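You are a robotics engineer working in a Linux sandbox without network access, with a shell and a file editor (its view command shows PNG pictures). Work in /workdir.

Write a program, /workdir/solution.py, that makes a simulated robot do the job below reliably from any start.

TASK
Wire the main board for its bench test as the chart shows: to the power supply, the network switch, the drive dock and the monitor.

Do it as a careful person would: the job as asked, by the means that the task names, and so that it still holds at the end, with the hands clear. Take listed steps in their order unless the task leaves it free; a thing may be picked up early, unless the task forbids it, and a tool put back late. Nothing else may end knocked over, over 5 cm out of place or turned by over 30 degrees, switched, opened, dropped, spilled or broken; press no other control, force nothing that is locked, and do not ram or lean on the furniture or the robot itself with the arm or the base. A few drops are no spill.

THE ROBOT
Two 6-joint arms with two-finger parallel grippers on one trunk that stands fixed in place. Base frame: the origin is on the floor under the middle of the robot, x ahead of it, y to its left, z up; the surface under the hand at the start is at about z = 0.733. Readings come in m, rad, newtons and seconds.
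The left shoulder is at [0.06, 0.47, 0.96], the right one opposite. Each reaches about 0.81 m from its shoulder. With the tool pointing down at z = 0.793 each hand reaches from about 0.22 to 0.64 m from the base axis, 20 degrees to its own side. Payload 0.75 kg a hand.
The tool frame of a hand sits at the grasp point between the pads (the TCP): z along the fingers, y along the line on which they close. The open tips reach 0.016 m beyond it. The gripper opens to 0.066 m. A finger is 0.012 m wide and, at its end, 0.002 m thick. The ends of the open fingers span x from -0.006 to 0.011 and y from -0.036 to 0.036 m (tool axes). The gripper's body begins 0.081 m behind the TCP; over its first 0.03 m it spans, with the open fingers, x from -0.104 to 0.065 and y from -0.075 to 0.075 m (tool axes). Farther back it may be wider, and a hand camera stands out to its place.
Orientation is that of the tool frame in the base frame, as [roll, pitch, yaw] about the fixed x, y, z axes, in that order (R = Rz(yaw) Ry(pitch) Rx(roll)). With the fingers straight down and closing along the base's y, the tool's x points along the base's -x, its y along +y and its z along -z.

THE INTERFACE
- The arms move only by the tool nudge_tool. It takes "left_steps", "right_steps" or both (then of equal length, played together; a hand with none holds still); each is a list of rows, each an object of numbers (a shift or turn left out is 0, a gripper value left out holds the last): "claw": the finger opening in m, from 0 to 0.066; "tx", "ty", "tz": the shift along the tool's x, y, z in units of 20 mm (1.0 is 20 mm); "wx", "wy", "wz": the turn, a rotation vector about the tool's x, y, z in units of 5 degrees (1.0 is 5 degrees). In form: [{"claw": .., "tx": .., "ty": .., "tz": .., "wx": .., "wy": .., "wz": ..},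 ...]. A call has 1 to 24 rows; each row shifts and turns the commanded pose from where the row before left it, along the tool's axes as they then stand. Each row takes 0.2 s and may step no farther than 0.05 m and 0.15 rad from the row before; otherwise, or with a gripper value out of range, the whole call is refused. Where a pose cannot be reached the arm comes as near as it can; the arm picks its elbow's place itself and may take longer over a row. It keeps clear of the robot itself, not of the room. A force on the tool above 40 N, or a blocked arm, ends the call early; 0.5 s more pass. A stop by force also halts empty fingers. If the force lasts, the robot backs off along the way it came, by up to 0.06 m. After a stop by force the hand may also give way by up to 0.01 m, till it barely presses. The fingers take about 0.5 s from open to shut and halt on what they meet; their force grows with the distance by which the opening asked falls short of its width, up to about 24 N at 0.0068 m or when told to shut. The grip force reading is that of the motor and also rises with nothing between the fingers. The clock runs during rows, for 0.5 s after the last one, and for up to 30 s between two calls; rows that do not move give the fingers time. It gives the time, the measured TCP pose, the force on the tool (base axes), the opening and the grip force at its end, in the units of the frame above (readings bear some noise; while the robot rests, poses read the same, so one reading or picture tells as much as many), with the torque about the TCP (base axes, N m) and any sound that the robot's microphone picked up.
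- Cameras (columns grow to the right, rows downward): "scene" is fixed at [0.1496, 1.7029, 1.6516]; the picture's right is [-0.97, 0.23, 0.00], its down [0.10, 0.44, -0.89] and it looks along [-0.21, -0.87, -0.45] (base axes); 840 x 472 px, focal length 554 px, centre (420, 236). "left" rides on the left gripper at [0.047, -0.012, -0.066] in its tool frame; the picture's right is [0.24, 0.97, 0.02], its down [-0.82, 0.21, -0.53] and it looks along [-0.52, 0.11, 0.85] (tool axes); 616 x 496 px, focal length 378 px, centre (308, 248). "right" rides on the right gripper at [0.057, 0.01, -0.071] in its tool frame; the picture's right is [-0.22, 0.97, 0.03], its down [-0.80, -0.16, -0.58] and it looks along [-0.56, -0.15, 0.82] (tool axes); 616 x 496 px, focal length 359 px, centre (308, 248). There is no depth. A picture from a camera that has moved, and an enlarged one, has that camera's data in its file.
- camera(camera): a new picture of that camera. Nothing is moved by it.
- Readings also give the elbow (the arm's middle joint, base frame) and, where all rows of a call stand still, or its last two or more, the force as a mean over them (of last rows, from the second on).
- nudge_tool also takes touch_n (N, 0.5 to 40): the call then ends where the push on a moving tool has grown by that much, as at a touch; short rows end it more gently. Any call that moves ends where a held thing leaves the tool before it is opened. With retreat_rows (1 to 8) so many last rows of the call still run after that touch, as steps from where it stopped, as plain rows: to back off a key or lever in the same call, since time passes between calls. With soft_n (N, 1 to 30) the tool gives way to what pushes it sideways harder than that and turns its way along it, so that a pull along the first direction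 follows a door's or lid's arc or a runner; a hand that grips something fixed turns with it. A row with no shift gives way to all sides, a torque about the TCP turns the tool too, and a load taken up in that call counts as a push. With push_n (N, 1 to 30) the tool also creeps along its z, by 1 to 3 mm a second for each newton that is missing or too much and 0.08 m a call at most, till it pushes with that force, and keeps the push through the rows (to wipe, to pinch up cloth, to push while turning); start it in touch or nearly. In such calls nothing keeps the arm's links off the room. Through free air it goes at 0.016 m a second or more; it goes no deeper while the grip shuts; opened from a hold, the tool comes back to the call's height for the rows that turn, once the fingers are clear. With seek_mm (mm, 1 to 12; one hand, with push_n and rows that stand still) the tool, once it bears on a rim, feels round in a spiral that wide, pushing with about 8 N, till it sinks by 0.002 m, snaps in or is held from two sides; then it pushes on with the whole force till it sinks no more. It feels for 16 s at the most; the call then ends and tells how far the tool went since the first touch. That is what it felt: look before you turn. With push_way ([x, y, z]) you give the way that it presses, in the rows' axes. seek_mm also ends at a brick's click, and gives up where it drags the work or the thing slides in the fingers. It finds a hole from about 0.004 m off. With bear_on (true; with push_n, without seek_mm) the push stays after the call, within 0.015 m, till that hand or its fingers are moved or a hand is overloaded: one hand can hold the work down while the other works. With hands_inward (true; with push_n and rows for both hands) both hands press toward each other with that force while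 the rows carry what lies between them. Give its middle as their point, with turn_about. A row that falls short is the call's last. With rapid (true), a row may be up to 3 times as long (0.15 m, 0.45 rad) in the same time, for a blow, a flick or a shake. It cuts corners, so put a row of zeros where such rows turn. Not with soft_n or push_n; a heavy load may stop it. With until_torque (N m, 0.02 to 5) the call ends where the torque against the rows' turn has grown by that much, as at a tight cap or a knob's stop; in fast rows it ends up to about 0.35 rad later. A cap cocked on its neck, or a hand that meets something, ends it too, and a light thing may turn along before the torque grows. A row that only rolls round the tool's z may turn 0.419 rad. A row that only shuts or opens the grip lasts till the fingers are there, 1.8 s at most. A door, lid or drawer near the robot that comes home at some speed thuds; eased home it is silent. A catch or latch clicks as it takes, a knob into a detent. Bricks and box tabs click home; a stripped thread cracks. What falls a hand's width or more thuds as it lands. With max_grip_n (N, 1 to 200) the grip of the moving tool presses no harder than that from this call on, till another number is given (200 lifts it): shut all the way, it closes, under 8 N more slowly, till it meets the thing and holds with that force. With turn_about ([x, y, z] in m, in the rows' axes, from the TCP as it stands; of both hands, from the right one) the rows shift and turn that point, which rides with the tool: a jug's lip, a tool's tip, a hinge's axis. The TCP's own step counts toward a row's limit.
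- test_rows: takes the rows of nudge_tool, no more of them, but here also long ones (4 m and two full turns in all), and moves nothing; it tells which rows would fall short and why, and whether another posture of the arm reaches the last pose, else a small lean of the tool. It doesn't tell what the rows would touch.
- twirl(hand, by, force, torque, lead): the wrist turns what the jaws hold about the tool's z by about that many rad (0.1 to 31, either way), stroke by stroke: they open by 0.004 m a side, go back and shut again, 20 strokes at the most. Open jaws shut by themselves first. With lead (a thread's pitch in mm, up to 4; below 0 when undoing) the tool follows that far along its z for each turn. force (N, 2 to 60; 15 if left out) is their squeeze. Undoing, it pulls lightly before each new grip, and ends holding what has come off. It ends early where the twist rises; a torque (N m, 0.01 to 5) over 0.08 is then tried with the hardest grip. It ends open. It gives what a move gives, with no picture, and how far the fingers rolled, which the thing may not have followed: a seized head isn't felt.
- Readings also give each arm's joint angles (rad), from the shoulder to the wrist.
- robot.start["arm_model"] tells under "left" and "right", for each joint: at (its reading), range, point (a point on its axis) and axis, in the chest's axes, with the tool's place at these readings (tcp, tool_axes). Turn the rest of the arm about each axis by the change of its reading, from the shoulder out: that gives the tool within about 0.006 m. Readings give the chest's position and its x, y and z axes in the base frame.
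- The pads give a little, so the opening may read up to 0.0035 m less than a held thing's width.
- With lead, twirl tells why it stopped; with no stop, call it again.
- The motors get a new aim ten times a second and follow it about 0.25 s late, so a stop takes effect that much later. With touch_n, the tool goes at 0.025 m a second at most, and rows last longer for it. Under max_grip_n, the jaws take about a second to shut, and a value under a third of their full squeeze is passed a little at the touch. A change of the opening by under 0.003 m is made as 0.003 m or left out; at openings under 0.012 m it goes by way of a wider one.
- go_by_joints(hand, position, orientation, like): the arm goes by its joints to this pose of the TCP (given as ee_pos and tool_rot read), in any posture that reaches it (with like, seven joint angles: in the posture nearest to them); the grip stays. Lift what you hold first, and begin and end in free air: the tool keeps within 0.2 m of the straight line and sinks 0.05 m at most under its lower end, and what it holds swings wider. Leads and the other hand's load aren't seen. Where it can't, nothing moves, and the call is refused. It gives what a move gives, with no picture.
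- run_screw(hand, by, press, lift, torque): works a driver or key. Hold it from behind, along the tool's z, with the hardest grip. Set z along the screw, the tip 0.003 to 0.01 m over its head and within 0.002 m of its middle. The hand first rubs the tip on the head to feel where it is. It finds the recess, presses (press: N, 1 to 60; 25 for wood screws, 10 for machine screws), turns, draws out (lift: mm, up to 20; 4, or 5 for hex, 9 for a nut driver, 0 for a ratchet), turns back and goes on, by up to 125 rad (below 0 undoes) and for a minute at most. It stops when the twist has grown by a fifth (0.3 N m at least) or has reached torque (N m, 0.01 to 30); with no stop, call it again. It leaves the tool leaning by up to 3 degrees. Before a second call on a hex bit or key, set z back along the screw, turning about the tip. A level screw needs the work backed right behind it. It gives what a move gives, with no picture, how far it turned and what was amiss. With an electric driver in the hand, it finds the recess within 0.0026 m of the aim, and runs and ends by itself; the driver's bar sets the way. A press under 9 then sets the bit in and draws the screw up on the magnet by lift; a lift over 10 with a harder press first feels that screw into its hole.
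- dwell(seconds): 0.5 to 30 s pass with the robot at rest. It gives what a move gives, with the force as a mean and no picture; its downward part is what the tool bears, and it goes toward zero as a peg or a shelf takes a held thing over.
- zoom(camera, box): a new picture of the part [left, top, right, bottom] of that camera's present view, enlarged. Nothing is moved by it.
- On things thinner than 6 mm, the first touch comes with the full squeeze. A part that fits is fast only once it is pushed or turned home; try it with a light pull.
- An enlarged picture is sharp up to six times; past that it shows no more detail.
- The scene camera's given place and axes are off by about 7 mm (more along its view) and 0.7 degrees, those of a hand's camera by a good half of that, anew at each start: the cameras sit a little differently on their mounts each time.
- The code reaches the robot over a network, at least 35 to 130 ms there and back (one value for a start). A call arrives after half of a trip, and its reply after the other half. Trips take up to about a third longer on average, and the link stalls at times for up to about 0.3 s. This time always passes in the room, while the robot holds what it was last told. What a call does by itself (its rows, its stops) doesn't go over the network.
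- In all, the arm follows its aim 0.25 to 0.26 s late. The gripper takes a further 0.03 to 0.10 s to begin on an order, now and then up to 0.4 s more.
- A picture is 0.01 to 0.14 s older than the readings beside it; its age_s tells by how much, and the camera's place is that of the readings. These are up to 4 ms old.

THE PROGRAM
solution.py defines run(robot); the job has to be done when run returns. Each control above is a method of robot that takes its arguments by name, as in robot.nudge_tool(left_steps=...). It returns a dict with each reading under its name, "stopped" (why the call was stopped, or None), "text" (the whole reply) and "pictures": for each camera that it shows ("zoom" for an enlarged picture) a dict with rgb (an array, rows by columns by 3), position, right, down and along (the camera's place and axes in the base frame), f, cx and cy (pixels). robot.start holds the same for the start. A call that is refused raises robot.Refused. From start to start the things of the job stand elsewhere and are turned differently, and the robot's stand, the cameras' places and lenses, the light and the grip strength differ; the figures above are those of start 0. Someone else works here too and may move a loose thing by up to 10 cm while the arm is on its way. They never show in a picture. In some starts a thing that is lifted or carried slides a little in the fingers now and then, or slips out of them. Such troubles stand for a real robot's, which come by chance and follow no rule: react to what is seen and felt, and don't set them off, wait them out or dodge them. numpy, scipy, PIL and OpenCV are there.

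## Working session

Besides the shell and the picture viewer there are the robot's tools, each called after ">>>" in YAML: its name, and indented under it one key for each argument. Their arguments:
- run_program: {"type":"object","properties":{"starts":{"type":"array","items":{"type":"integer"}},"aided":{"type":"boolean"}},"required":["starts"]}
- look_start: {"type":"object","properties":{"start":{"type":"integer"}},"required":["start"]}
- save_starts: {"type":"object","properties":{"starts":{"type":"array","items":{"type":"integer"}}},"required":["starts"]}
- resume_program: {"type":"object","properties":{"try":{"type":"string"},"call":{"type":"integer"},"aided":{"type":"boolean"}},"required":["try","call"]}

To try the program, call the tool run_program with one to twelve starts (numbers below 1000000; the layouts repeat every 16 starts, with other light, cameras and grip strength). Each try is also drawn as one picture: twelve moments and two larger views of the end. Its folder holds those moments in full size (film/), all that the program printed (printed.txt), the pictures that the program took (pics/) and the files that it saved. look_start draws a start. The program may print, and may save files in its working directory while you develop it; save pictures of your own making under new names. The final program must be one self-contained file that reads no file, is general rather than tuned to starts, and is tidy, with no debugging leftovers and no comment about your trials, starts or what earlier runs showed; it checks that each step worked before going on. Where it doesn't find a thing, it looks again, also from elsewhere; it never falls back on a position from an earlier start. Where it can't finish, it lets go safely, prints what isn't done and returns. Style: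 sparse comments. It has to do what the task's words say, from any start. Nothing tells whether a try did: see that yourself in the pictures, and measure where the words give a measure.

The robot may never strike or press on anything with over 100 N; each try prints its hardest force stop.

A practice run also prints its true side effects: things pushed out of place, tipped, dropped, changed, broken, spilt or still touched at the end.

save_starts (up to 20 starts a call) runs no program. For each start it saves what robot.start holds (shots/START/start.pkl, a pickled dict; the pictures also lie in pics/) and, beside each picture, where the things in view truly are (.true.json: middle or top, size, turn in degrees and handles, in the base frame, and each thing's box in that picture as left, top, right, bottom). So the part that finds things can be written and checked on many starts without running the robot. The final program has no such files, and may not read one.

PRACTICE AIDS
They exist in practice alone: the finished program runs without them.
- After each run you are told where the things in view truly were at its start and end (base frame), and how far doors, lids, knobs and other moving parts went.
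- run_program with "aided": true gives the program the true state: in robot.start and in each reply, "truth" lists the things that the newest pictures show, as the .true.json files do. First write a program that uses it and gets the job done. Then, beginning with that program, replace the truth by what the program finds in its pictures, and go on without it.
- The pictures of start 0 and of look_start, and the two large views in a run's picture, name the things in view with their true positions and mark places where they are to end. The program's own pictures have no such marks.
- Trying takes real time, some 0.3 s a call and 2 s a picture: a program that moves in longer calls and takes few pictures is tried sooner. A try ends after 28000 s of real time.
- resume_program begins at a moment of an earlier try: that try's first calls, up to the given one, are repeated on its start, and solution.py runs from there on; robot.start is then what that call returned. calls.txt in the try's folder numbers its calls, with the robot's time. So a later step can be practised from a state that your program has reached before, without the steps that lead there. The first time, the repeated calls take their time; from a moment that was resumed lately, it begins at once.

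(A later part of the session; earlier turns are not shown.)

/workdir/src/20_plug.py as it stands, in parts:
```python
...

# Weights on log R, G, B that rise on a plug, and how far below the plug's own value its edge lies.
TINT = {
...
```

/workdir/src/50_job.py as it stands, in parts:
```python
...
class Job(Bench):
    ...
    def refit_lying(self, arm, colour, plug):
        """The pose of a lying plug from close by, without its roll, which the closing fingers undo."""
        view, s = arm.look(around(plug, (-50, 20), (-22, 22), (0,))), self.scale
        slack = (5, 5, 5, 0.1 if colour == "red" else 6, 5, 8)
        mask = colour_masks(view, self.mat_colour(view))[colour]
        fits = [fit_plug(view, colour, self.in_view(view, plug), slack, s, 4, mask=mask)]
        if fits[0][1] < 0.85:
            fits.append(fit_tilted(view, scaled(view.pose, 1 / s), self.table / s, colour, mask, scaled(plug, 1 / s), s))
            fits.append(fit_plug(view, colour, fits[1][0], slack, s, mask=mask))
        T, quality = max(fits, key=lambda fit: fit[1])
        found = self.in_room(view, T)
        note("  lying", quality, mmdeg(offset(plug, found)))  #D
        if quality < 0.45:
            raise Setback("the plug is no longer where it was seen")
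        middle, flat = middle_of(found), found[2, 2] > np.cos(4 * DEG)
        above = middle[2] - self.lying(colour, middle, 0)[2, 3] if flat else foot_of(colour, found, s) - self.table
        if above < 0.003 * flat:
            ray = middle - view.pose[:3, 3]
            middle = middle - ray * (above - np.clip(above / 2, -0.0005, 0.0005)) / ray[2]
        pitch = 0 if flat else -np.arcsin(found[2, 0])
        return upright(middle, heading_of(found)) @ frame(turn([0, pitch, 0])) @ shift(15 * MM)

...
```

>>> run_program:
  starts: [32,33,34,35,36,41,42,43,44,45,46,47]
  aided: true

```text
start 32: the program ran to its end; ended at 1334 s after 1351 calls; force stops 0; side effects: none; picture: runs/027_start32/film.png
truly, at the start (base frame, m): red lead middle [0.308, 0.162, 0.735]; red plug middle [0.397, 0.229, 0.74], turned -92.0 degrees; red plug middle [0.442, 0.159, 0.74], turned -63.0 degrees; yellow lead middle [0.392, 0.048, 0.737]; yellow plug middle [0.519, 0.085, 0.74], turned -100.0 degrees; yellow plug middle [0.496, 0.054, 0.74], turned -83.0 degrees; blue lead middle [0.301, -0.038, 0.737]; blue plug middle [0.414, -0.027, 0.74], turned -118.0 degrees; blue plug middle [0.407, -0.128, 0.739], turned -117.0 degrees; white lead middle [0.362, -0.32, 0.736]; white plug middle [0.494, -0.302, 0.74], turned -92.0 degrees; white plug middle [0.457, -0.39, 0.74], turned -108.0 degrees; drive dock middle [0.594, -0.279, 0.794], turned -87.0 degrees; test monitor middle [0.59, -0.427, 0.833], turned -95.0 degrees; main board test rig middle [0.588, -0.082, 0.76], turned -90.0 degrees; network switch middle [0.626, 0.112, 0.77], turned -92.0 degrees
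truly, at the end (base frame, m): red lead middle [0.432, 0.147, 0.754]; red plug middle [0.526, 0.301, 0.777], turned -95.0 degrees; red plug middle [0.512, -0.005, 0.778], turned -80.0 degrees; yellow lead middle [0.431, 0.024, 0.754]; yellow plug middle [0.566, 0.117, 0.777], turned -94.0 degrees; yellow plug middle [0.522, -0.057, 0.777], turned -85.0 degrees; blue lead middle [0.414, -0.201, 0.753]; blue plug middle [0.526, -0.113, 0.776], turned -79.0 degrees; blue plug middle [0.528, -0.266, 0.776], turned -95.0 degrees; white lead middle [0.42, -0.293, 0.755]; white plug middle [0.534, -0.166, 0.777], turned -83.0 degrees; white plug middle [0.514, -0.42, 0.777], turned -96.0 degrees; test monitor middle [0.592, -0.427, 0.833], turned -95.0 degrees; wireless card middle [0.569, 0.494, 0.746], turned -95.0 degrees; bench power supply middle [0.6, 0.293, 0.796], turned -97.0 degrees; green memory card middle [0.577, 0.574, 0.746], turned -95.0 degrees

start 33: the program ran to its end; ended at 1167 s after 1312 calls; force stops 0; side effects: none; picture: runs/027_start33/film.png
truly, at the start (base frame, m): red lead middle [0.274, 0.239, 0.735]; red plug middle [0.382, 0.298, 0.741], turned -80.0 degrees; red plug middle [0.399, 0.21, 0.741], turned -86.0 degrees; yellow lead middle [0.334, 0.068, 0.739]; yellow plug middle [0.479, 0.12, 0.741], turned -80.0 degrees; yellow plug middle [0.42, 0.012, 0.741], turned -84.0 degrees; blue lead middle [0.282, -0.053, 0.737]; blue plug middle [0.382, -0.047, 0.74], turned -119.0 degrees; blue plug middle [0.402, -0.116, 0.74], turned -91.0 degrees; white lead middle [0.325, -0.256, 0.737]; white plug middle [0.455, -0.277, 0.741], turned -122.0 degrees; white plug middle [0.397, -0.351, 0.741], turned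 -102.0 degrees; drive dock middle [0.585, -0.263, 0.793], turned -96.0 degrees; test monitor middle [0.557, -0.396, 0.831], turned -97.0 degrees; network switch middle [0.608, 0.134, 0.77], turned -107.0 degrees; main board test rig middle [0.582, -0.062, 0.761], turned -100.0 degrees
truly, at the end (base frame, m): red lead middle [0.433, 0.145, 0.753]; red plug middle [0.569, 0.241, 0.776], turned -96.0 degrees; red plug middle [0.501, 0.022, 0.777], turned -83.0 degrees; yellow lead middle [0.423, 0.062, 0.753]; yellow plug middle [0.559, 0.134, 0.777], turned -95.0 degrees; yellow plug middle [0.509, -0.03, 0.777], turned -84.0 degrees; blue lead middle [0.403, -0.167, 0.754]; blue plug middle [0.516, -0.083, 0.776], turned -79.0 degrees; blue plug middle [0.514, -0.256, 0.777], turned -96.0 degrees; white lead middle [0.408, -0.256, 0.756]; white plug middle [0.524, -0.134, 0.777], turned -82.0 degrees; white plug middle [0.5, -0.39, 0.777], turned -96.0 degrees; test monitor middle [0.575, -0.399, 0.831], turned -96.0 degrees; wireless card middle [0.566, 0.524, 0.748], turned -96.0 degrees; drive dock middle [0.59, -0.264, 0.793], turned -96.0 degrees; green memory card middle [0.575, 0.603, 0.747], turned -96.0 degrees

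start 34: the program ran to its end; ended at 1800 s after 1575 calls; force stops 0; side effects: none; picture: runs/027_start34/film.png
truly, at the start (base frame, m): red lead middle [0.303, 0.309, 0.739]; red plug middle [0.389, 0.409, 0.743], turned -54.0 degrees; red plug middle [0.428, 0.318, 0.743], turned -69.0 degrees; yellow lead middle [0.346, 0.169, 0.739]; yellow plug middle [0.477, 0.196, 0.743], turned -78.0 degrees; yellow plug middle [0.45, 0.13, 0.743], turned -86.0 degrees; blue lead middle [0.354, -0.089, 0.739]; blue plug middle [0.447, -0.084, 0.742], turned -144.0 degrees; blue plug middle [0.465, -0.193, 0.742], turned -119.0 degrees; white lead middle [0.266, -0.355, 0.738]; white plug middle [0.334, -0.239, 0.743], turned -51.0 degrees; white plug middle [0.381, -0.326, 0.743], turned -39.0 degrees; network switch middle [0.57, 0.248, 0.773], turned -89.0 degrees; bench power supply middle [0.525, 0.41, 0.8], turned -126.0 degrees; drive dock middle [0.602, -0.176, 0.798], turned -87.0 degrees; main board test rig middle [0.586, 0.019, 0.764], turned -90.0 degrees
truly, at the end (base frame, m): red lead middle [0.401, 0.256, 0.757]; red plug middle [0.467, 0.405, 0.78], turned -106.0 degrees; yellow lead middle [0.394, 0.153, 0.756]; yellow plug middle [0.507, 0.051, 0.78], turned -97.0 degrees; blue lead middle [0.402, -0.107, 0.756]; blue plug middle [0.5, -0.005, 0.78], turned -92.0 degrees; blue plug middle [0.525, -0.179, 0.78], turned -87.0 degrees; white lead middle [0.42, -0.171, 0.76]; white plug middle [0.497, -0.06, 0.78], turned -94.0 degrees; white plug middle [0.531, -0.314, 0.781], turned -87.0 degrees; bench power supply middle [0.539, 0.382, 0.8], turned -108.0 degrees; wireless card middle [0.462, 0.599, 0.749], turned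 -87.0 degrees; clock coin cell middle [0.527, 0.607, 0.749], turned -87.0 degrees; test monitor middle [0.61, -0.31, 0.837], turned -87.0 degrees; green memory card middle [0.459, 0.679, 0.749], turned -87.0 degrees; network switch middle [0.585, 0.247, 0.773], turned -88.0 degrees

start 35: the program ran to its end; ended at 1690 s after 1571 calls; force stops 1, the hardest at 40 N; side effects: none; picture: runs/027_start35/film.png
truly, at the start (base frame, m): red lead middle [0.316, 0.214, 0.745]; red plug middle [0.352, 0.298, 0.748], turned -55.0 degrees; red plug middle [0.419, 0.307, 0.748], turned -46.0 degrees; yellow lead middle [0.293, 0.061, 0.745]; yellow plug middle [0.406, 0.116, 0.749], turned -85.0 degrees; yellow plug middle [0.418, 0.006, 0.749], turned -96.0 degrees; blue lead middle [0.319, -0.148, 0.746]; blue plug middle [0.406, -0.09, 0.748], turned -77.0 degrees; blue plug middle [0.439, -0.127, 0.75], turned -88.0 degrees; white lead middle [0.346, -0.119, 0.746]; white plug middle [0.478, -0.125, 0.748], turned -144.0 degrees; white plug middle [0.409, -0.236, 0.748], turned -115.0 degrees; network switch middle [0.554, 0.242, 0.778], turned -86.0 degrees; bench power supply middle [0.474, 0.412, 0.804], turned -91.0 degrees; drive dock middle [0.559, -0.153, 0.801], turned -87.0 degrees; main board test rig middle [0.555, 0.038, 0.769], turned -81.0 degrees
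truly, at the end (base frame, m): red lead middle [0.319, 0.275, 0.754]; red plug middle [0.431, 0.416, 0.784], turned -89.0 degrees; red plug middle [0.394, 0.125, 0.749], turned -85.0 degrees; yellow lead middle [0.365, 0.136, 0.762]; yellow plug middle [0.49, 0.235, 0.785], turned -85.0 degrees; yellow plug middle [0.461, 0.045, 0.785], turned -78.0 degrees; blue lead middle [0.398, -0.121, 0.764]; blue plug middle [0.473, -0.008, 0.784], turned -74.0 degrees; blue plug middle [0.52, -0.157, 0.784], turned -85.0 degrees; white lead middle [0.412, -0.188, 0.76]; white plug middle [0.487, -0.059, 0.784], turned -75.0 degrees; white plug middle [0.532, -0.311, 0.785], turned -85.0 degrees; bench power supply middle [0.503, 0.416, 0.804], turned -91.0 degrees; wireless card middle [0.426, 0.606, 0.755], turned -85.0 degrees; green memory card middle [0.428, 0.676, 0.754], turned -76.0 degrees; test monitor middle [0.608, -0.305, 0.839], turned -85.0 degrees
Not done: the red lead is not plugged into the board.

start 36: the program ran to its end; ended at 1644 s after 1516 calls; force stops 0; side effects: none; picture: runs/027_start36/film.png
truly, at the start (base frame, m): red lead middle [0.322, 0.199, 0.746]; red plug middle [0.448, 0.246, 0.75], turned -91.0 degrees; red plug middle [0.43, 0.168, 0.75], turned -73.0 degrees; yellow lead middle [0.314, -0.029, 0.746]; yellow plug middle [0.398, 0.067, 0.75], turned -61.0 degrees; yellow plug middle [0.44, -0.011, 0.751], turned -59.0 degrees; blue lead middle [0.358, -0.055, 0.747]; blue plug middle [0.487, -0.105, 0.749], turned -127.0 degrees; blue plug middle [0.4, -0.167, 0.749], turned -135.0 degrees; white lead middle [0.363, -0.338, 0.746]; white plug middle [0.458, -0.244, 0.75], turned -65.0 degrees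; white plug middle [0.474, -0.319, 0.75], turned -56.0 degrees; drive dock middle [0.599, -0.296, 0.804], turned -92.0 degrees; test monitor middle [0.588, -0.434, 0.843], turned -88.0 degrees; main board test rig middle [0.607, -0.097, 0.771], turned -89.0 degrees; network switch middle [0.59, 0.114, 0.78], turned -87.0 degrees
truly, at the end (base frame, m): red lead middle [0.378, 0.038, 0.755]; red plug middle [0.451, 0.18, 0.75], turned -44.0 degrees; red plug middle [0.511, -0.02, 0.787], turned -84.0 degrees; yellow lead middle [0.42, 0.0, 0.764]; yellow plug middle [0.534, 0.119, 0.787], turned -89.0 degrees; yellow plug middle [0.518, -0.075, 0.787], turned -82.0 degrees; blue lead middle [0.419, -0.185, 0.778]; blue plug middle [0.521, -0.128, 0.786], turned -89.0 degrees; blue plug middle [0.529, -0.296, 0.787], turned -90.0 degrees; white lead middle [0.436, -0.298, 0.761]; white plug middle [0.527, -0.184, 0.787], turned -82.0 degrees; white plug middle [0.528, -0.431, 0.787], turned -91.0 degrees; bench power supply middle [0.54, 0.279, 0.807], turned -38.0 degrees; green memory card middle [0.507, 0.564, 0.756], turned -90.0 degrees; test monitor middle [0.606, -0.432, 0.843], turned -90.0 degrees; drive dock middle [0.608, -0.297, 0.804], turned -90.0 degrees
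Not done: the red lead is not plugged into the supply.

start 41: the program ran to its end; ended at 1020 s after 1152 calls; force stops 1, the hardest at 40 N; side effects: none; picture: runs/027_start41/film.png
truly, at the start (base frame, m): red lead middle [0.291, 0.345, 0.731]; red plug middle [0.4, 0.363, 0.734], turned -111.0 degrees; red plug middle [0.405, 0.265, 0.734], turned -115.0 degrees; yellow lead middle [0.263, 0.12, 0.731]; yellow plug middle [0.353, 0.236, 0.735], turned -49.0 degrees; yellow plug middle [0.367, 0.136, 0.735], turned -45.0 degrees; blue lead middle [0.329, -0.073, 0.731]; blue plug middle [0.349, 0.048, 0.734], turned -19.0 degrees; blue plug middle [0.439, -0.003, 0.734], turned -40.0 degrees; white lead middle [0.317, -0.223, 0.731]; white plug middle [0.39, -0.203, 0.735], turned -126.0 degrees; white plug middle [0.443, -0.191, 0.734], turned -58.0 degrees; bench power supply middle [0.465, 0.454, 0.789], turned -73.0 degrees; network switch middle [0.501, 0.31, 0.763], turned -86.0 degrees; drive dock middle [0.534, -0.096, 0.787], turned -84.0 degrees; main board test rig middle [0.534, 0.098, 0.754], turned -78.0 degrees
truly, at the end (base frame, m): red lead middle [0.35, 0.302, 0.75]; red plug middle [0.419, 0.467, 0.77], turned -83.0 degrees; red plug middle [0.458, 0.159, 0.77], turned -85.0 degrees; yellow lead middle [0.353, 0.205, 0.747]; yellow plug middle [0.465, 0.31, 0.77], turned -86.0 degrees; yellow plug middle [0.462, 0.107, 0.77], turned -88.0 degrees; blue lead middle [0.364, -0.031, 0.747]; blue plug middle [0.464, 0.053, 0.77], turned -82.0 degrees; blue plug middle [0.489, -0.092, 0.77], turned -86.0 degrees; white lead middle [0.379, -0.134, 0.748]; white plug middle [0.468, 0.001, 0.77], turned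 -82.0 degrees; white plug middle [0.498, -0.238, 0.77], turned -87.0 degrees; bench power supply middle [0.49, 0.475, 0.789], turned -84.0 degrees; network switch middle [0.539, 0.314, 0.763], turned -86.0 degrees; wireless card middle [0.406, 0.672, 0.741], turned -86.0 degrees; test monitor middle [0.574, -0.234, 0.824], turned -87.0 degrees

start 42: the program ran to its end; ended at 1041 s after 1238 calls; force stops 4, the hardest at 40 N; side effects: none; picture: runs/027_start42/film.png
truly, at the start (base frame, m): red lead middle [0.301, 0.283, 0.749]; red plug middle [0.444, 0.283, 0.753], turned -102.0 degrees; red plug middle [0.376, 0.197, 0.753], turned -109.0 degrees; yellow lead middle [0.291, 0.015, 0.75]; yellow plug middle [0.401, 0.066, 0.754], turned -105.0 degrees; yellow plug middle [0.416, -0.058, 0.754], turned -83.0 degrees; blue lead middle [0.339, -0.17, 0.749]; blue plug middle [0.444, -0.097, 0.753], turned -69.0 degrees; blue plug middle [0.465, -0.207, 0.753], turned -90.0 degrees; white lead middle [0.347, -0.33, 0.749]; white plug middle [0.458, -0.274, 0.753], turned -88.0 degrees; white plug middle [0.46, -0.341, 0.753], turned -66.0 degrees; drive dock middle [0.568, -0.251, 0.807], turned -94.0 degrees; test monitor middle [0.576, -0.401, 0.845], turned -94.0 degrees; main board test rig middle [0.577, -0.06, 0.774], turned -100.0 degrees; network switch middle [0.592, 0.166, 0.783], turned -114.0 degrees
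truly, at the end (base frame, m): red lead middle [0.447, 0.192, 0.772]; red plug middle [0.516, 0.365, 0.79], turned -93.0 degrees; yellow lead middle [0.419, 0.067, 0.766]; yellow plug middle [0.528, -0.032, 0.79], turned -94.0 degrees; blue lead middle [0.405, -0.161, 0.766]; blue plug middle [0.523, -0.086, 0.789], turned -91.0 degrees; blue plug middle [0.513, -0.25, 0.79], turned -94.0 degrees; white lead middle [0.407, -0.266, 0.768]; white plug middle [0.518, -0.14, 0.789], turned -89.0 degrees; white plug middle [0.503, -0.396, 0.79], turned -94.0 degrees; wireless card middle [0.532, 0.519, 0.76], turned -94.0 degrees; test monitor middle [0.58, -0.401, 0.845], turned -94.0 degrees; bench power supply middle [0.589, 0.36, 0.809], turned -95.0 degrees; green memory card middle [0.537, 0.599, 0.759], turned -94.0 degrees; drive dock middle [0.589, -0.255, 0.807], turned -94.0 degrees; square processor middle [0.603, 0.595, 0.76], turned -94.0 degrees

start 43: the program ran to its end; ended at 1099 s after 1086 calls; force stops 0; side effects: none; picture: runs/027_start43/film.png
truly, at the start (base frame, m): red lead middle [0.308, 0.409, 0.734]; red plug middle [0.449, 0.372, 0.738], turned -123.0 degrees; red plug middle [0.351, 0.3, 0.738], turned -126.0 degrees; yellow lead middle [0.293, 0.201, 0.734]; yellow plug middle [0.414, 0.217, 0.738], turned -112.0 degrees; yellow plug middle [0.402, 0.128, 0.738], turned -99.0 degrees; blue lead middle [0.265, 0.053, 0.734]; blue plug middle [0.374, 0.007, 0.737], turned -130.0 degrees; blue plug middle [0.341, -0.043, 0.737], turned -127.0 degrees; white lead middle [0.295, -0.249, 0.734]; white plug middle [0.399, -0.199, 0.738], turned -92.0 degrees; white plug middle [0.411, -0.239, 0.738],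 turned -58.0 degrees; network switch middle [0.567, 0.293, 0.768], turned -92.0 degrees; bench power supply middle [0.533, 0.432, 0.795], turned -84.0 degrees; main board test rig middle [0.583, 0.052, 0.759], turned -85.0 degrees; drive dock middle [0.572, -0.146, 0.793], turned -89.0 degrees
truly, at the end (base frame, m): red lead middle [0.392, 0.267, 0.752]; red plug middle [0.473, 0.434, 0.775], turned -86.0 degrees; red plug middle [0.479, 0.12, 0.775], turned -79.0 degrees; yellow lead middle [0.39, 0.154, 0.754]; yellow plug middle [0.499, 0.28, 0.775], turned -84.0 degrees; yellow plug middle [0.491, 0.068, 0.775], turned -80.0 degrees; blue lead middle [0.399, -0.091, 0.751]; white lead middle [0.432, -0.189, 0.755]; white plug middle [0.553, -0.305, 0.775], turned -85.0 degrees; bench power supply middle [0.548, 0.438, 0.795], turned -88.0 degrees; wireless card middle [0.436, 0.612, 0.744], turned -85.0 degrees; clock coin cell middle [0.501, 0.624, 0.744], turned -85.0 degrees; network switch middle [0.576, 0.287, 0.768], turned -85.0 degrees; green memory card middle [0.434, 0.698, 0.744], turned -103.0 degrees; test monitor middle [0.632, -0.298, 0.832], turned -85.0 degrees; square processor middle [0.487, 0.704, 0.744], turned -95.0 degrees

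start 44: the program ran to its end; ended at 1887 s after 1829 calls; force stops 0; side effects: none; picture: runs/027_start44/film.png
truly, at the start (base frame, m): red lead middle [0.298, 0.13, 0.742]; red plug middle [0.372, 0.186, 0.745], turned -83.0 degrees; red plug middle [0.436, 0.155, 0.745], turned -54.0 degrees; yellow lead middle [0.331, 0.087, 0.744]; yellow plug middle [0.431, 0.025, 0.746], turned -150.0 degrees; yellow plug middle [0.373, -0.032, 0.746], turned -156.0 degrees; blue lead middle [0.325, -0.227, 0.742]; blue plug middle [0.405, -0.14, 0.745], turned -53.0 degrees; blue plug middle [0.421, -0.167, 0.745], turned -47.0 degrees; white lead middle [0.319, -0.376, 0.742]; white plug middle [0.438, -0.292, 0.745], turned -68.0 degrees; white plug middle [0.424, -0.402, 0.745], turned -69.0 degrees; network switch middle [0.567, 0.127, 0.774], turned -93.0 degrees; bench power supply middle [0.517, 0.3, 0.8], turned -73.0 degrees; main board test rig middle [0.57, -0.066, 0.765], turned -92.0 degrees; drive dock middle [0.601, -0.26, 0.797], turned -77.0 degrees
truly, at the end (base frame, m): red lead middle [0.387, 0.155, 0.758]; red plug middle [0.465, 0.316, 0.781], turned -85.0 degrees; red plug middle [0.486, 0.016, 0.781], turned -79.0 degrees; yellow lead middle [0.39, 0.037, 0.758]; yellow plug middle [0.51, 0.126, 0.781], turned -85.0 degrees; yellow plug middle [0.495, -0.034, 0.781], turned -83.0 degrees; blue lead middle [0.411, -0.194, 0.758]; blue plug middle [0.503, -0.088, 0.781], turned -78.0 degrees; blue plug middle [0.538, -0.259, 0.781], turned -86.0 degrees; white lead middle [0.429, -0.286, 0.76]; white plug middle [0.511, -0.14, 0.781], turned -77.0 degrees; white plug middle [0.548, -0.4, 0.781], turned -86.0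 degrees; wireless card middle [0.443, 0.509, 0.752], turned -86.0 degrees; bench power supply middle [0.537, 0.321, 0.8], turned -87.0 degrees; green memory card middle [0.437, 0.588, 0.751], turned -86.0 degrees; clock coin cell middle [0.507, 0.519, 0.752], turned -86.0 degrees

start 45: the program ran to its end; ended at 876 s after 1006 calls; force stops 0; side effects: none; picture: runs/027_start45/film.png
truly, at the start (base frame, m): red lead middle [0.358, 0.144, 0.747]; red plug middle [0.448, 0.234, 0.751], turned -73.0 degrees; red plug middle [0.5, 0.08, 0.751], turned -96.0 degrees; yellow lead middle [0.376, -0.009, 0.747]; yellow plug middle [0.524, 0.042, 0.751], turned -84.0 degrees; yellow plug middle [0.459, -0.102, 0.751], turned -104.0 degrees; blue lead middle [0.371, -0.271, 0.747]; blue plug middle [0.465, -0.146, 0.751], turned -49.0 degrees; blue plug middle [0.479, -0.284, 0.751], turned -52.0 degrees; white lead middle [0.347, -0.539, 0.739]; white plug middle [0.413, -0.43, 0.751], turned -55.0 degrees; white plug middle [0.456, -0.496, 0.752], turned -27.0 degrees; network switch middle [0.617, 0.102, 0.782], turned -92.0 degrees; main board test rig middle [0.604, -0.115, 0.772], turned -95.0 degrees; drive dock middle [0.633, -0.314, 0.806], turned -90.0 degrees
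truly, at the end (base frame, m): red lead middle [0.446, 0.103, 0.766]; red plug middle [0.551, 0.224, 0.789], turned -87.0 degrees; red plug middle [0.552, -0.019, 0.788], turned -95.0 degrees; yellow lead middle [0.439, 0.017, 0.765]; yellow plug middle [0.556, 0.1, 0.789], turned -90.0 degrees; yellow plug middle [0.552, -0.074, 0.789], turned -95.0 degrees; blue lead middle [0.44, -0.223, 0.765]; blue plug middle [0.548, -0.131, 0.789], turned -90.0 degrees; blue plug middle [0.556, -0.315, 0.789], turned -90.0 degrees; white lead middle [0.452, -0.321, 0.769]; white plug middle [0.546, -0.185, 0.789], turned -91.0 degrees; white plug middle [0.557, -0.462, 0.789], turned -90.0 degrees; green memory card middle [0.524, 0.545, 0.757], turned -90.0 degrees; test monitor middle [0.636, -0.461, 0.846], turned -90.0 degrees; drive dock middle [0.635, -0.314, 0.806], turned -90.0 degrees; bench power supply middle [0.626, 0.228, 0.809], turned -87.0 degrees

start 46: the program ran to its end; ended at 1169 s after 1247 calls; force stops 1, the hardest at 40 N; side effects: none; picture: runs/027_start46/film.png
truly, at the start (base frame, m): red lead middle [0.345, 0.315, 0.747]; red plug middle [0.457, 0.347, 0.75], turned -109.0 degrees; red plug middle [0.459, 0.225, 0.75], turned -102.0 degrees; yellow lead middle [0.356, -0.008, 0.747]; yellow plug middle [0.397, 0.128, 0.751], turned -35.0 degrees; yellow plug middle [0.492, 0.008, 0.751], turned -40.0 degrees; blue lead middle [0.316, -0.115, 0.749]; blue plug middle [0.387, -0.093, 0.751], turned -119.0 degrees; blue plug middle [0.467, -0.146, 0.75], turned -102.0 degrees; white lead middle [0.269, -0.227, 0.747]; white plug middle [0.394, -0.27, 0.75], turned -126.0 degrees; white plug middle [0.309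, -0.352, 0.75], turned -146.0 degrees; network switch middle [0.557, 0.156, 0.78], turned -103.0 degrees; drive dock middle [0.567, -0.24, 0.804], turned -103.0 degrees; test monitor middle [0.548, -0.383, 0.842], turned -81.0 degrees; bench power supply middle [0.602, 0.301, 0.806], turned -93.0 degrees
truly, at the end (base frame, m): red lead middle [0.425, 0.175, 0.767]; red plug middle [0.529, 0.304, 0.787], turned -92.0 degrees; red plug middle [0.522, 0.037, 0.787], turned -94.0 degrees; yellow lead middle [0.406, 0.089, 0.762]; yellow plug middle [0.514, 0.169, 0.787], turned -100.0 degrees; blue lead middle [0.402, -0.165, 0.766]; white lead middle [0.406, -0.245, 0.768]; white plug middle [0.505, -0.371, 0.787], turned -90.0 degrees; wireless card middle [0.499, 0.528, 0.757], turned -96.0 degrees; test monitor middle [0.582, -0.37, 0.842], turned -89.0 degrees; green memory card middle [0.508, 0.611, 0.757], turned -92.0 degrees; clock coin cell middle [0.571, 0.534, 0.757], turned -92.0 degrees; bench power supply middle [0.602, 0.301, 0.806], turned -93.0 degrees; drive dock middle [0.588, -0.256, 0.804], turned -92.0 degrees; square processor middle [0.573, 0.599, 0.757], turned -106.0 degrees; orange board link middle [0.641, 0.547, 0.759], turned -92.0 degrees

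start 47: the program ran to its end; ended at 1227 s after 1296 calls; force stops 1, the hardest at 40 N; side effects: none; picture: runs/027_start47/film.png
truly, at the start (base frame, m): red lead middle [0.331, 0.204, 0.74]; red plug middle [0.401, 0.31, 0.743], turned -54.0 degrees; red plug middle [0.453, 0.237, 0.743], turned -54.0 degrees; yellow lead middle [0.353, 0.175, 0.742]; yellow plug middle [0.449, 0.112, 0.744], turned -153.0 degrees; yellow plug middle [0.422, 0.079, 0.744], turned -118.0 degrees; blue lead middle [0.382, -0.033, 0.74]; blue plug middle [0.497, -0.01, 0.743], turned -145.0 degrees; blue plug middle [0.461, -0.168, 0.743], turned -133.0 degrees; white lead middle [0.31, -0.323, 0.739]; white plug middle [0.372, -0.195, 0.743], turned -64.0 degrees; white plug middle [0.45, -0.334, 0.743], turned -63.0 degrees; drive dock middle [0.617, -0.169, 0.797], turned -91.0 degrees; main board test rig middle [0.585, 0.044, 0.764], turned -68.0 degrees
truly, at the end (base frame, m): red lead middle [0.397, 0.231, 0.757]; red plug middle [0.475, 0.399, 0.78], turned -73.0 degrees; red plug middle [0.494, 0.091, 0.781], turned -75.0 degrees; yellow lead middle [0.403, 0.145, 0.756]; yellow plug middle [0.517, 0.266, 0.78], turned -83.0 degrees; yellow plug middle [0.505, 0.04, 0.78], turned -82.0 degrees; blue lead middle [0.433, -0.134, 0.756]; blue plug middle [0.514, -0.014, 0.78], turned -79.0 degrees; blue plug middle [0.564, -0.181, 0.78], turned -85.0 degrees; white lead middle [0.451, -0.217, 0.758]; white plug middle [0.524, -0.068, 0.78], turned -77.0 degrees; white plug middle [0.58, -0.323, 0.78], turned -84.0 degrees; bench power supply middle [0.545, 0.419, 0.8], turned -74.0 degrees; wireless card middle [0.457, 0.579, 0.75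], turned -91.0 degrees; green memory card middle [0.441, 0.662, 0.749], turned -84.0 degrees; network switch middle [0.593, 0.274, 0.773], turned -84.0 degrees
Not checked: the white plug at the board, because the board was not found.
Not checked: the blue plug at the board, because the board was not found.
Not checked: the yellow plug at the board, because the board was not found.
```

```bash
cd /workdir && python3 dev/s.py 027_start32 027_start33 027_start34 027_start35 027_start36 027_start44 | cut -c1-200 | sed 's/the plug //; s/ is no longer where it was seen/ gone/'
```

```text
## 027_start32
36 supply-red L25/0.8 line:6 f:13x10N d1. dev[8 1 0]
124 monitor-white R20/0.0 f:18x22N d0.4 dev[4 2 0]
202 switch-yellow L20/0.0 f:10x3N d-5.6 dev[14 -1 0] @259 did not go home
262 switch-yellow i:1.00/-5.4 L25/0.1 f:11x15N d-1.1 dev[17 2 -4]
301 clear-dock-blue R20/3.1>
327 board-blue R20/0.0 hold:20 f:18x14N d-0. dev[17 2 6] pull:16x7N d-0.2 dev[-22 -0 -0]
457 board-yellow lk:3 L20/5.5>
513 board-yellow R15/3.2 hold:20 f:16x14N d0.5 dev[-15 2 1] pull:4x3N d0.3 dev[-20 -2 2]
623 board-red lk:3 L35/4.5 !: left hand out of reach, approached as far as @684 the arm was stopped on its way
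692 board-red L35/2.3 !: left hand out of reach, approached as far as @746 the arm was stopped on its way
754 board-red L40/2.4 @798 is not seen in the fingers
806 board-red L40/2.4 @851 is not seen in the fingers
859 board-red L35/2.3 !: left hand out of reach, approached as far as @911 the arm was stopped on its way
919 clear-board-white R15/3.0>
945 dock-blue R20/0.0 f:16x14N d0.1 dev[15 16 -9]
1023 board-white R35/3.3 hold:18 f:29x26N d0.8 dev[7 -1 13]
1181 board-red L15/6.4 hold:20 f:31x28N d3. dev[14 -1 7]
1351 PLUGGED 8 dict_values([1, 1, 2, 1, 2, 6, 1, 1])
rsu 1.00 -0.2 | wmo 0.97 0. | bdo 0.97 -0.5 | wbo 1.00 0. | bbo 0.77 -1. | ybo 0.94 -0.3 | rbo 0.98 -0.5 | ysw 1.00 -0.2 | rsu 1.00 -0.1
## 027_start33
36 board-yellow R35/2.4 f:25x16N d0.1 dev[29 -11 4] pull:25x7N d-0.6 dev[-18 -3 6]
169 board-blue R20/0.0 hold:21 f:27x15N d-0. dev[7 2 17] pull:13x4N d-0.4 dev[-28 -0 7]
314 supply-red L30/0.4 f:82x22N d-3.3 dev[82 -59 34] pull:1x0N d-3.3 dev[79 -60 34] @547 came out again
550 supply-red i:0.98/0.5 home:1
556 monitor-white R20/1.9 f:18x11N d0.2 dev[18 -0 0]
638 switch-yellow L20/0.0 f:16x10N d0.1 dev[29 -17 11]
718 board-red L40/2.1 @805 a lead is caught
812 board-red L40/3.9 @893 a lead is caught
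900 board-red L30/5.3 hold:21 line:7 f:15x14N d0.1 dev[-25 0 7]
1026 clear-board-white R15/2.4>
1051 dock-blue lk:3 R20/0.0 f:19x17N d0. dev[5 -0 0]
1151 board-white R40/2.1 hold:20 f:30x14N d-0.7 dev[4 -2 18]
1312 PLUGGED 8 dict_values([1, 1, 2, 1, 1, 3, 1, 1])
wmo 0.95 0.1 | bdo 0.99 -0. | wbo 1.00 -0.3 | bbo 0.80 -0.4 | ybo 0.96 -0.2 | rbo 0.98 0.2 | ysw 0.99 0.3 | rsu 0.98 0.3
## 027_start34
36 board-yellow L25/0.2 hold:20 f:18x16N d0.1 dev[3 0 -1] pull:13x7N d-0.3 dev[-19 1 2]
154 switch-yellow L20/0.0 f:18x19N d0.1 dev[17 -3 2]
233 board-blue lk:2 @250 a lead is caught
250 board-blue R30/1.0 hold:20 f:24x13N d-0.4 dev[-3 1 7] pull:11x5N d-0.7 dev[-22 -1 2]
384 dock-blue R20/0.0 f:20x17N d0.3 dev[3 0 0]
464 board-red L35/1.0 @500 a lead is caught
507 board-red L35/1.0 @561 a lead is caught
568 board-red L35/1.0 @626 a lead is caught
633 supply-red lk:2 L25/0.7 f:64x20N d3.5 dev[88 -55 39] pull:15x4N d2.5 dev[29 -32 18]
869 board-white R35/1.0 hold:21 line:14 @955 could not be lined up
966 board-white R10/5.1 @979 gone
980 board-white lk:2 R35/1.0 hold:21 line:5 f:17x11N d-0.8 dev[-21 -0 2]
1128 monitor-white R20/0.0 f:11x14N d0.2 dev[3 1 0]
1210 board-red L35/3.1 @1327 a lead is caught
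1334 board-red L35/1.0 @1385 a lead is caught
1419 board-red L15/4.1 hold:19 f:21x14N d4. dev[-3 5 -4]
1575 PLUGGED 8 dict_values([1, 1, 2, 1, 6, 1, 3, 1])
rsu 1.00 0.1 | wmo 0.96 0.3 | bdo 0.94 -0.1 | wbo 1.00 -0.3 | bbo 0.96 -0.3 | ybo 0.96 -0.2 | rbo 0.93 0.5 | ysw 1.00 0.1 | rsu 1.00 -0.
## 027_start35
70 board-yellow L20/0.0 hold:21 f:14x11N d-0.3 dev[10 0 -4] pull:16x6N d-0.5 dev[-20 -0 1]
182 switch-yellow L20/0.0 line:5 f:16x18N d0.2 dev[12 -1 1]
259 board-blue R30/0.8 hold:20 f:24x18N d1.4 dev[4 -3 8] pull:13x6N d1.2 dev[-23 -3 2]
402 monitor-white lk:2 R20/0.8 f:19x14N d0.1 dev[23 6 -4]
497 board-red lk:3 L40/1.7 @548 a lead is caught
555 board-red L40/1.7 !: left hand out of reach, approached as far as @590 the arm was stopped on its way
597 board-red L40/1.7 @633 a lead is caught
640 supply-red L15/2.8 f:17x5N d-5. dev[32 5 -1] @745 the supply is out of sight
748 supply-red i:1.00/-3.5 L15/5.3 f:19x20N d9. dev[75 -9 6] !: snap stopped in row 1 (left hand): the force on t pull:16x5N d8.7 dev[30 3 1]
837 board-red L40/2.5 hold:20 line:15 @1010 met the rim of its socket
1020 board-red L40/1.7 @1061 a lead is caught
1068 clear-board-white R20/4.3>
1103 dock-blue R25/0.4 f:23x15N d1.2 dev[38 -1 1]
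1193 board-white R40/5.0 hold:20 f:22x11N d-0.4 dev[-13 -4 6]
1327 board-red L40/3.8 @1368 a lead is caught
1375 board-red L40/1.7 @1413 a lead is caught
1446 board-red L20/4.0 @1490 a lead is caught
1497 board-red L35/4.0 @1536 a lead is caught
1571 PLUGGED 7 dict_values([1, 1, 1, 1, 9, 2, 1, 1])
ysw 1.00 0.1 | rsu 0.97 0. | wmo 0.99 -0.1 | bdo 0.81 -0.2 | wbo 1.00 -0.6 | bbo 0.77 -0.6 | ybo 0.97 -0.7 | ysw 1.00 0. | rsu 1.00 -0.
## 027_start36
36 switch-yellow L20/0.0 f:20x19N d-0.1 dev[22 8 -4]
113 board-blue R20/0.0 hold:18 f:19x19N d0.1 dev[1 -0 -0] pull:10x5N d-0.2 dev[-20 -3 -2]
230 board-yellow R20/0.2 f:18x12N d-0.5 dev[-1 -6 -3] pull:15x6N d-0.9 dev[-22 -2 -1]
333 board-red L35/2.3 !: left hand out of reach, approached as far as @372 the arm was stopped on its way
380 board-red R35/1.5 f:23x13N d-0. dev[-7 5 -7] pull:11x6N d-0.1 dev[-22 -2 -1]
496 supply-red L25/0.5 !: left hand out of reach, approached as far as @547 the arm was stopped on its way
554 supply-red L25/0.5 !: left hand out of reach, approached as far as @605 the arm was stopped on its way
612 supply-red L25/0.5 @666 a lead is caught
673 monitor-white R20/1.2 f:13x15N d0.3 dev[19 5 -3]
740 supply-red L25/0.5 !: left hand out of reach, approached as far as @794 the arm was stopped on its way
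801 supply-red L25/0.5 @856 a lead is caught
863 dock-blue lk:3 R20/0.0 f:20x26N d1.7 dev[10 -3 1]
974 board-white R15/5.9 hold:16 line:14 @1066 could not be lined up
1077 board-white R0/5.7 hold:16 f:19x15N d-0.5 dev[-7 -3 5]
1236 supply-red L35/1.9 @1276 a lead is caught
1283 supply-red L20/1.1 !: left hand out of reach, approached as far as @1332 the arm was stopped on its way
1366 supply-red L20/1.1 !: left hand out of reach, approached as far as @1421 could not be lined up
1429 supply-red L20/1.1 !: left hand out of reach, approached as far as @1480 the arm was stopped on its way
1516 PLUGGED 7 dict_values([1, 1, 1, 2, 9, 1, 1, 2])
rbo 0.93 -0.4 | ysw 1.00 0.1 | wmo 0.96 -0.9 | bdo 0.97 -0.1 | wbo 0.93 -0.2 | bbo 0.91 -0.7 | ybo 0.96 -0.5 | rbo 0.93 -0.6 | ysw 1.00 0.
## 027_start44
36 board-yellow R15/2.1 f:24x15N d0.4 dev[30 -13 6] pull:23x6N d-0.2 dev[-20 -1 8]
177 board-blue lk:2 R15/0.1 hold:21 line:5 f:20x12N d0.8 dev[7 3 18] pull:12x4N d0.6 dev[-27 0 8]
314 supply-red L25/1.2 @383 the supply is no longer where it was
392 supply-red L25/1.2 @446 a lead is caught
453 supply-red L30/1.2 @502 a lead is caught
509 monitor-white lk:3 R25/6.3 f:19x14N d-0. dev[5 1 0]
625 supply-red L35/1.7 @664 a lead is caught
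671 supply-red L25/1.1 @749 the supply is no longer where it was
759 clear-board-red L20/2.5>
787 switch-yellow L20/0.0 f:17x16N d0.5 dev[16 0 8]
865 board-red L25/2.4 @908 a lead is caught
917 board-red L25/2.4 @965 a lead is caught
973 board-red L25/2.4 @1021 a lead is caught
1029 board-red L30/3.5 !: left hand out of reach, approached as far as @1073 the arm was stopped on its way
1082 board-red L25/2.4 @1130 a lead is caught
1138 clear-board-white R10/2.7>
1165 dock-blue R20/0.0 f:12x12N d0.4 dev[14 13 -8]
1234 board-white R10/4.4 hold:19 f:18x8N d12.4 dev[-14 0 11]
1362 board-red L20/5.1 !: left hand out of reach, approached as far as @1405 the arm was stopped on its way
1412 supply-red lk:7 L20/1.5 f:30x13N d1. dev[52 24 -15] pull:10x3N d0.3 dev[26 28 -13]
1583 board-red L25/4.3 !: left hand out of reach, approached as far as @1652 the arm was stopped on its way
1686 board-red L10/6.6 hold:21 f:17x10N d1.5 dev[3 6 11]
1829 PLUGGED 8 dict_values([1, 1, 6, 1, 1, 8, 1, 1])
rsu 1.00 0.2 | wmo 0.96 0.1 | bdo 1.00 0.2 | wbo 1.00 -0.9 | bbo 1.00 -0.4 | ybo 0.99 -0.5 | rbo 0.98 0.3 | ysw 1.00 0.4 | rsu 1.00 0.
```

```bash
cd /workdir && ls && ls dev && wc -l src/*.py && cat src/00_head.py
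```

```text
__pycache__
dev
pics
runs
shots
solution.py
src
start0
tab.py
v
base.py
build.sh
cal.pkl
calls.py
debug.py
e.py
e1.py
e2.py
e3.py
e4.py
e5.py
e6.py
e7.py
e8.py
e9.py
ent.py
evheld.py
evlying.py
f.py
gauge.pkl
held.pkl
lay.pkl
lib.py
lying.pkl
mk1.py
mk2.py
mk3.py
mk4.py
mk5.py
mkheld.py
mklying.py
mkstate.py
mv.py
n.sh
path.py
pics.py
plan.py
plugfits.pkl
pp.py
prof.py
pu.py
r.sh
s.py
show.py
state.py
sub.py
surv.pkl
surv2.pkl
t.py
t2.py
tp.py
tpl0.pkl
tr.py
truecam.pkl
x1.py
x2.py
x3.py
   111 src/00_head.py
   162 src/10_panel.py
   275 src/20_plug.py
   266 src/30_kin.py
   193 src/40_bench.py
   885 src/50_job.py
    58 src/90_lettering.py
  1950 total
"""Wires the main board to the supply, the switch, the dock and the monitor.

Panels and plugs are located in the hand cameras by fitting their known shapes. Each plug is taken by its
sides, lined up with its socket by sight, pushed home and checked.
"""
import base64
import functools
import itertools
from collections import Counter, namedtuple
from contextlib import suppress

import cv2
import numpy as np
from scipy.optimize import least_squares
from scipy.spatial import cKDTree
from scipy.spatial.transform import Rotation

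MM = 0.001
DEG = np.pi / 180
SIDE = {"left": 1, "right": -1}

# Sizes are nominal, in mm; the actual scale is measured. Frames of panels and plugs: x points the way a
# plug goes in, y left, z up. A panel's origin is on its face, at socket height; a plug's at its shoulder.
Lead = namedtuple("Lead", "device board_y body tip hole")
CHART = {
    "red": Lead("supply", 84, (30, 13, 13), 9, (6.4, 6.4)),
    "yellow": Lead("switch", 28, (30, 16, 14), 13, (13.1, 9.1)),
    "blue": Lead("dock", -28, (30, 18, 12), 9, (13.2, 5.6)),
    "white": Lead("monitor", -84, (30, 22, 13), 9, (15.2, 5.6)),
}
SOCKET_Z = 44

# size is depth, width, height; each word is y, z, half width.
Panel = namedtuple("Panel", "size words")
PANELS = {
    "supply": Panel((130, 100, 130), [(0, 19.5, 17), (0, -29.5, 45)]),
    "switch": Panel((130, 110, 75), [(0, 19.5, 17), (0, -29.5, 50)]),
    "dock": Panel((130, 100, 75), [(0, 19.5, 17), (0, -29.5, 41)]),
    "monitor": Panel((130, 110, 75), [(0, 19.5, 24), (0, -26, 49)]),
    "board": Panel((130, 240, 56), [(84, -30.5, 22), (28, -30.5, 16), (-28, -30.5, 16), (-84, -30.5, 22)]),
}
# The devices as boxes on the table: front, back, middle y, half width, height.
SOLIDS = {
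    "supply": [(0, 130, 0, 50, 130), (-9, 0, 34, 8, 72), (-9, 0, -34, 8, 72)],
    "switch": [(0, 130, 0, 55, 75)],
    "dock": [(0, 130, 0, 50, 75), (50, 80, 0, 40, 125)],
    "monitor": [(0, 130, 0, 55, 75), (68, 100, 0, 85, 205)],
    "board": [(0, 130, 0, 120, 31), (62, 125, 0, 108, 45)] + [(0, 30, y, 13, 54.5) for y in (84, 28, -28, -84)],
}


# ---------------------------------------------------------------- geometry

def turn(vector):
    return cv2.Rodrigues(np.array(vector, float))[0]


def turn_of(R):
    return Rotation.from_matrix(R[:3, :3]).as_rotvec()


def frame(R=np.eye(3), p=(0, 0, 0)):
    T = np.eye(4)
    T[:3, :3], T[:3, 3] = R, p
    return T


def shift(x=0.0, y=0.0, z=0.0):
    return frame(p=(x, y, z))


def upright(p, heading):
    return frame(turn([0, 0, heading]), p)


def heading_of(T):
    return np.arctan2(T[1, 0], T[0, 0])


def inv(T):
    return frame(T[:3, :3].T, -T[:3, :3].T @ T[:3, 3])


def apply(T, points):
    return np.asarray(points, float) @ T[:3, :3].T + T[:3, 3]


def around(T, xs, ys, zs):
    return apply(T, np.array(list(itertools.product(xs, ys, zs))) * MM)


def moved(T, d):
    return T @ frame(turn(d[3:]), d[:3])


def offset(A, B):
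    """Shift and turn from A to B, in A's axes."""
    D = inv(A) @ B
    return np.r_[D[:3, 3], turn_of(D)]


def scaled(T, s):
    return frame(T[:3, :3], T[:3, 3] * s)


def wrap(angle):
    return (angle + np.pi) % (2 * np.pi) - np.pi


def norm(v):
    return float(np.linalg.norm(v))
```

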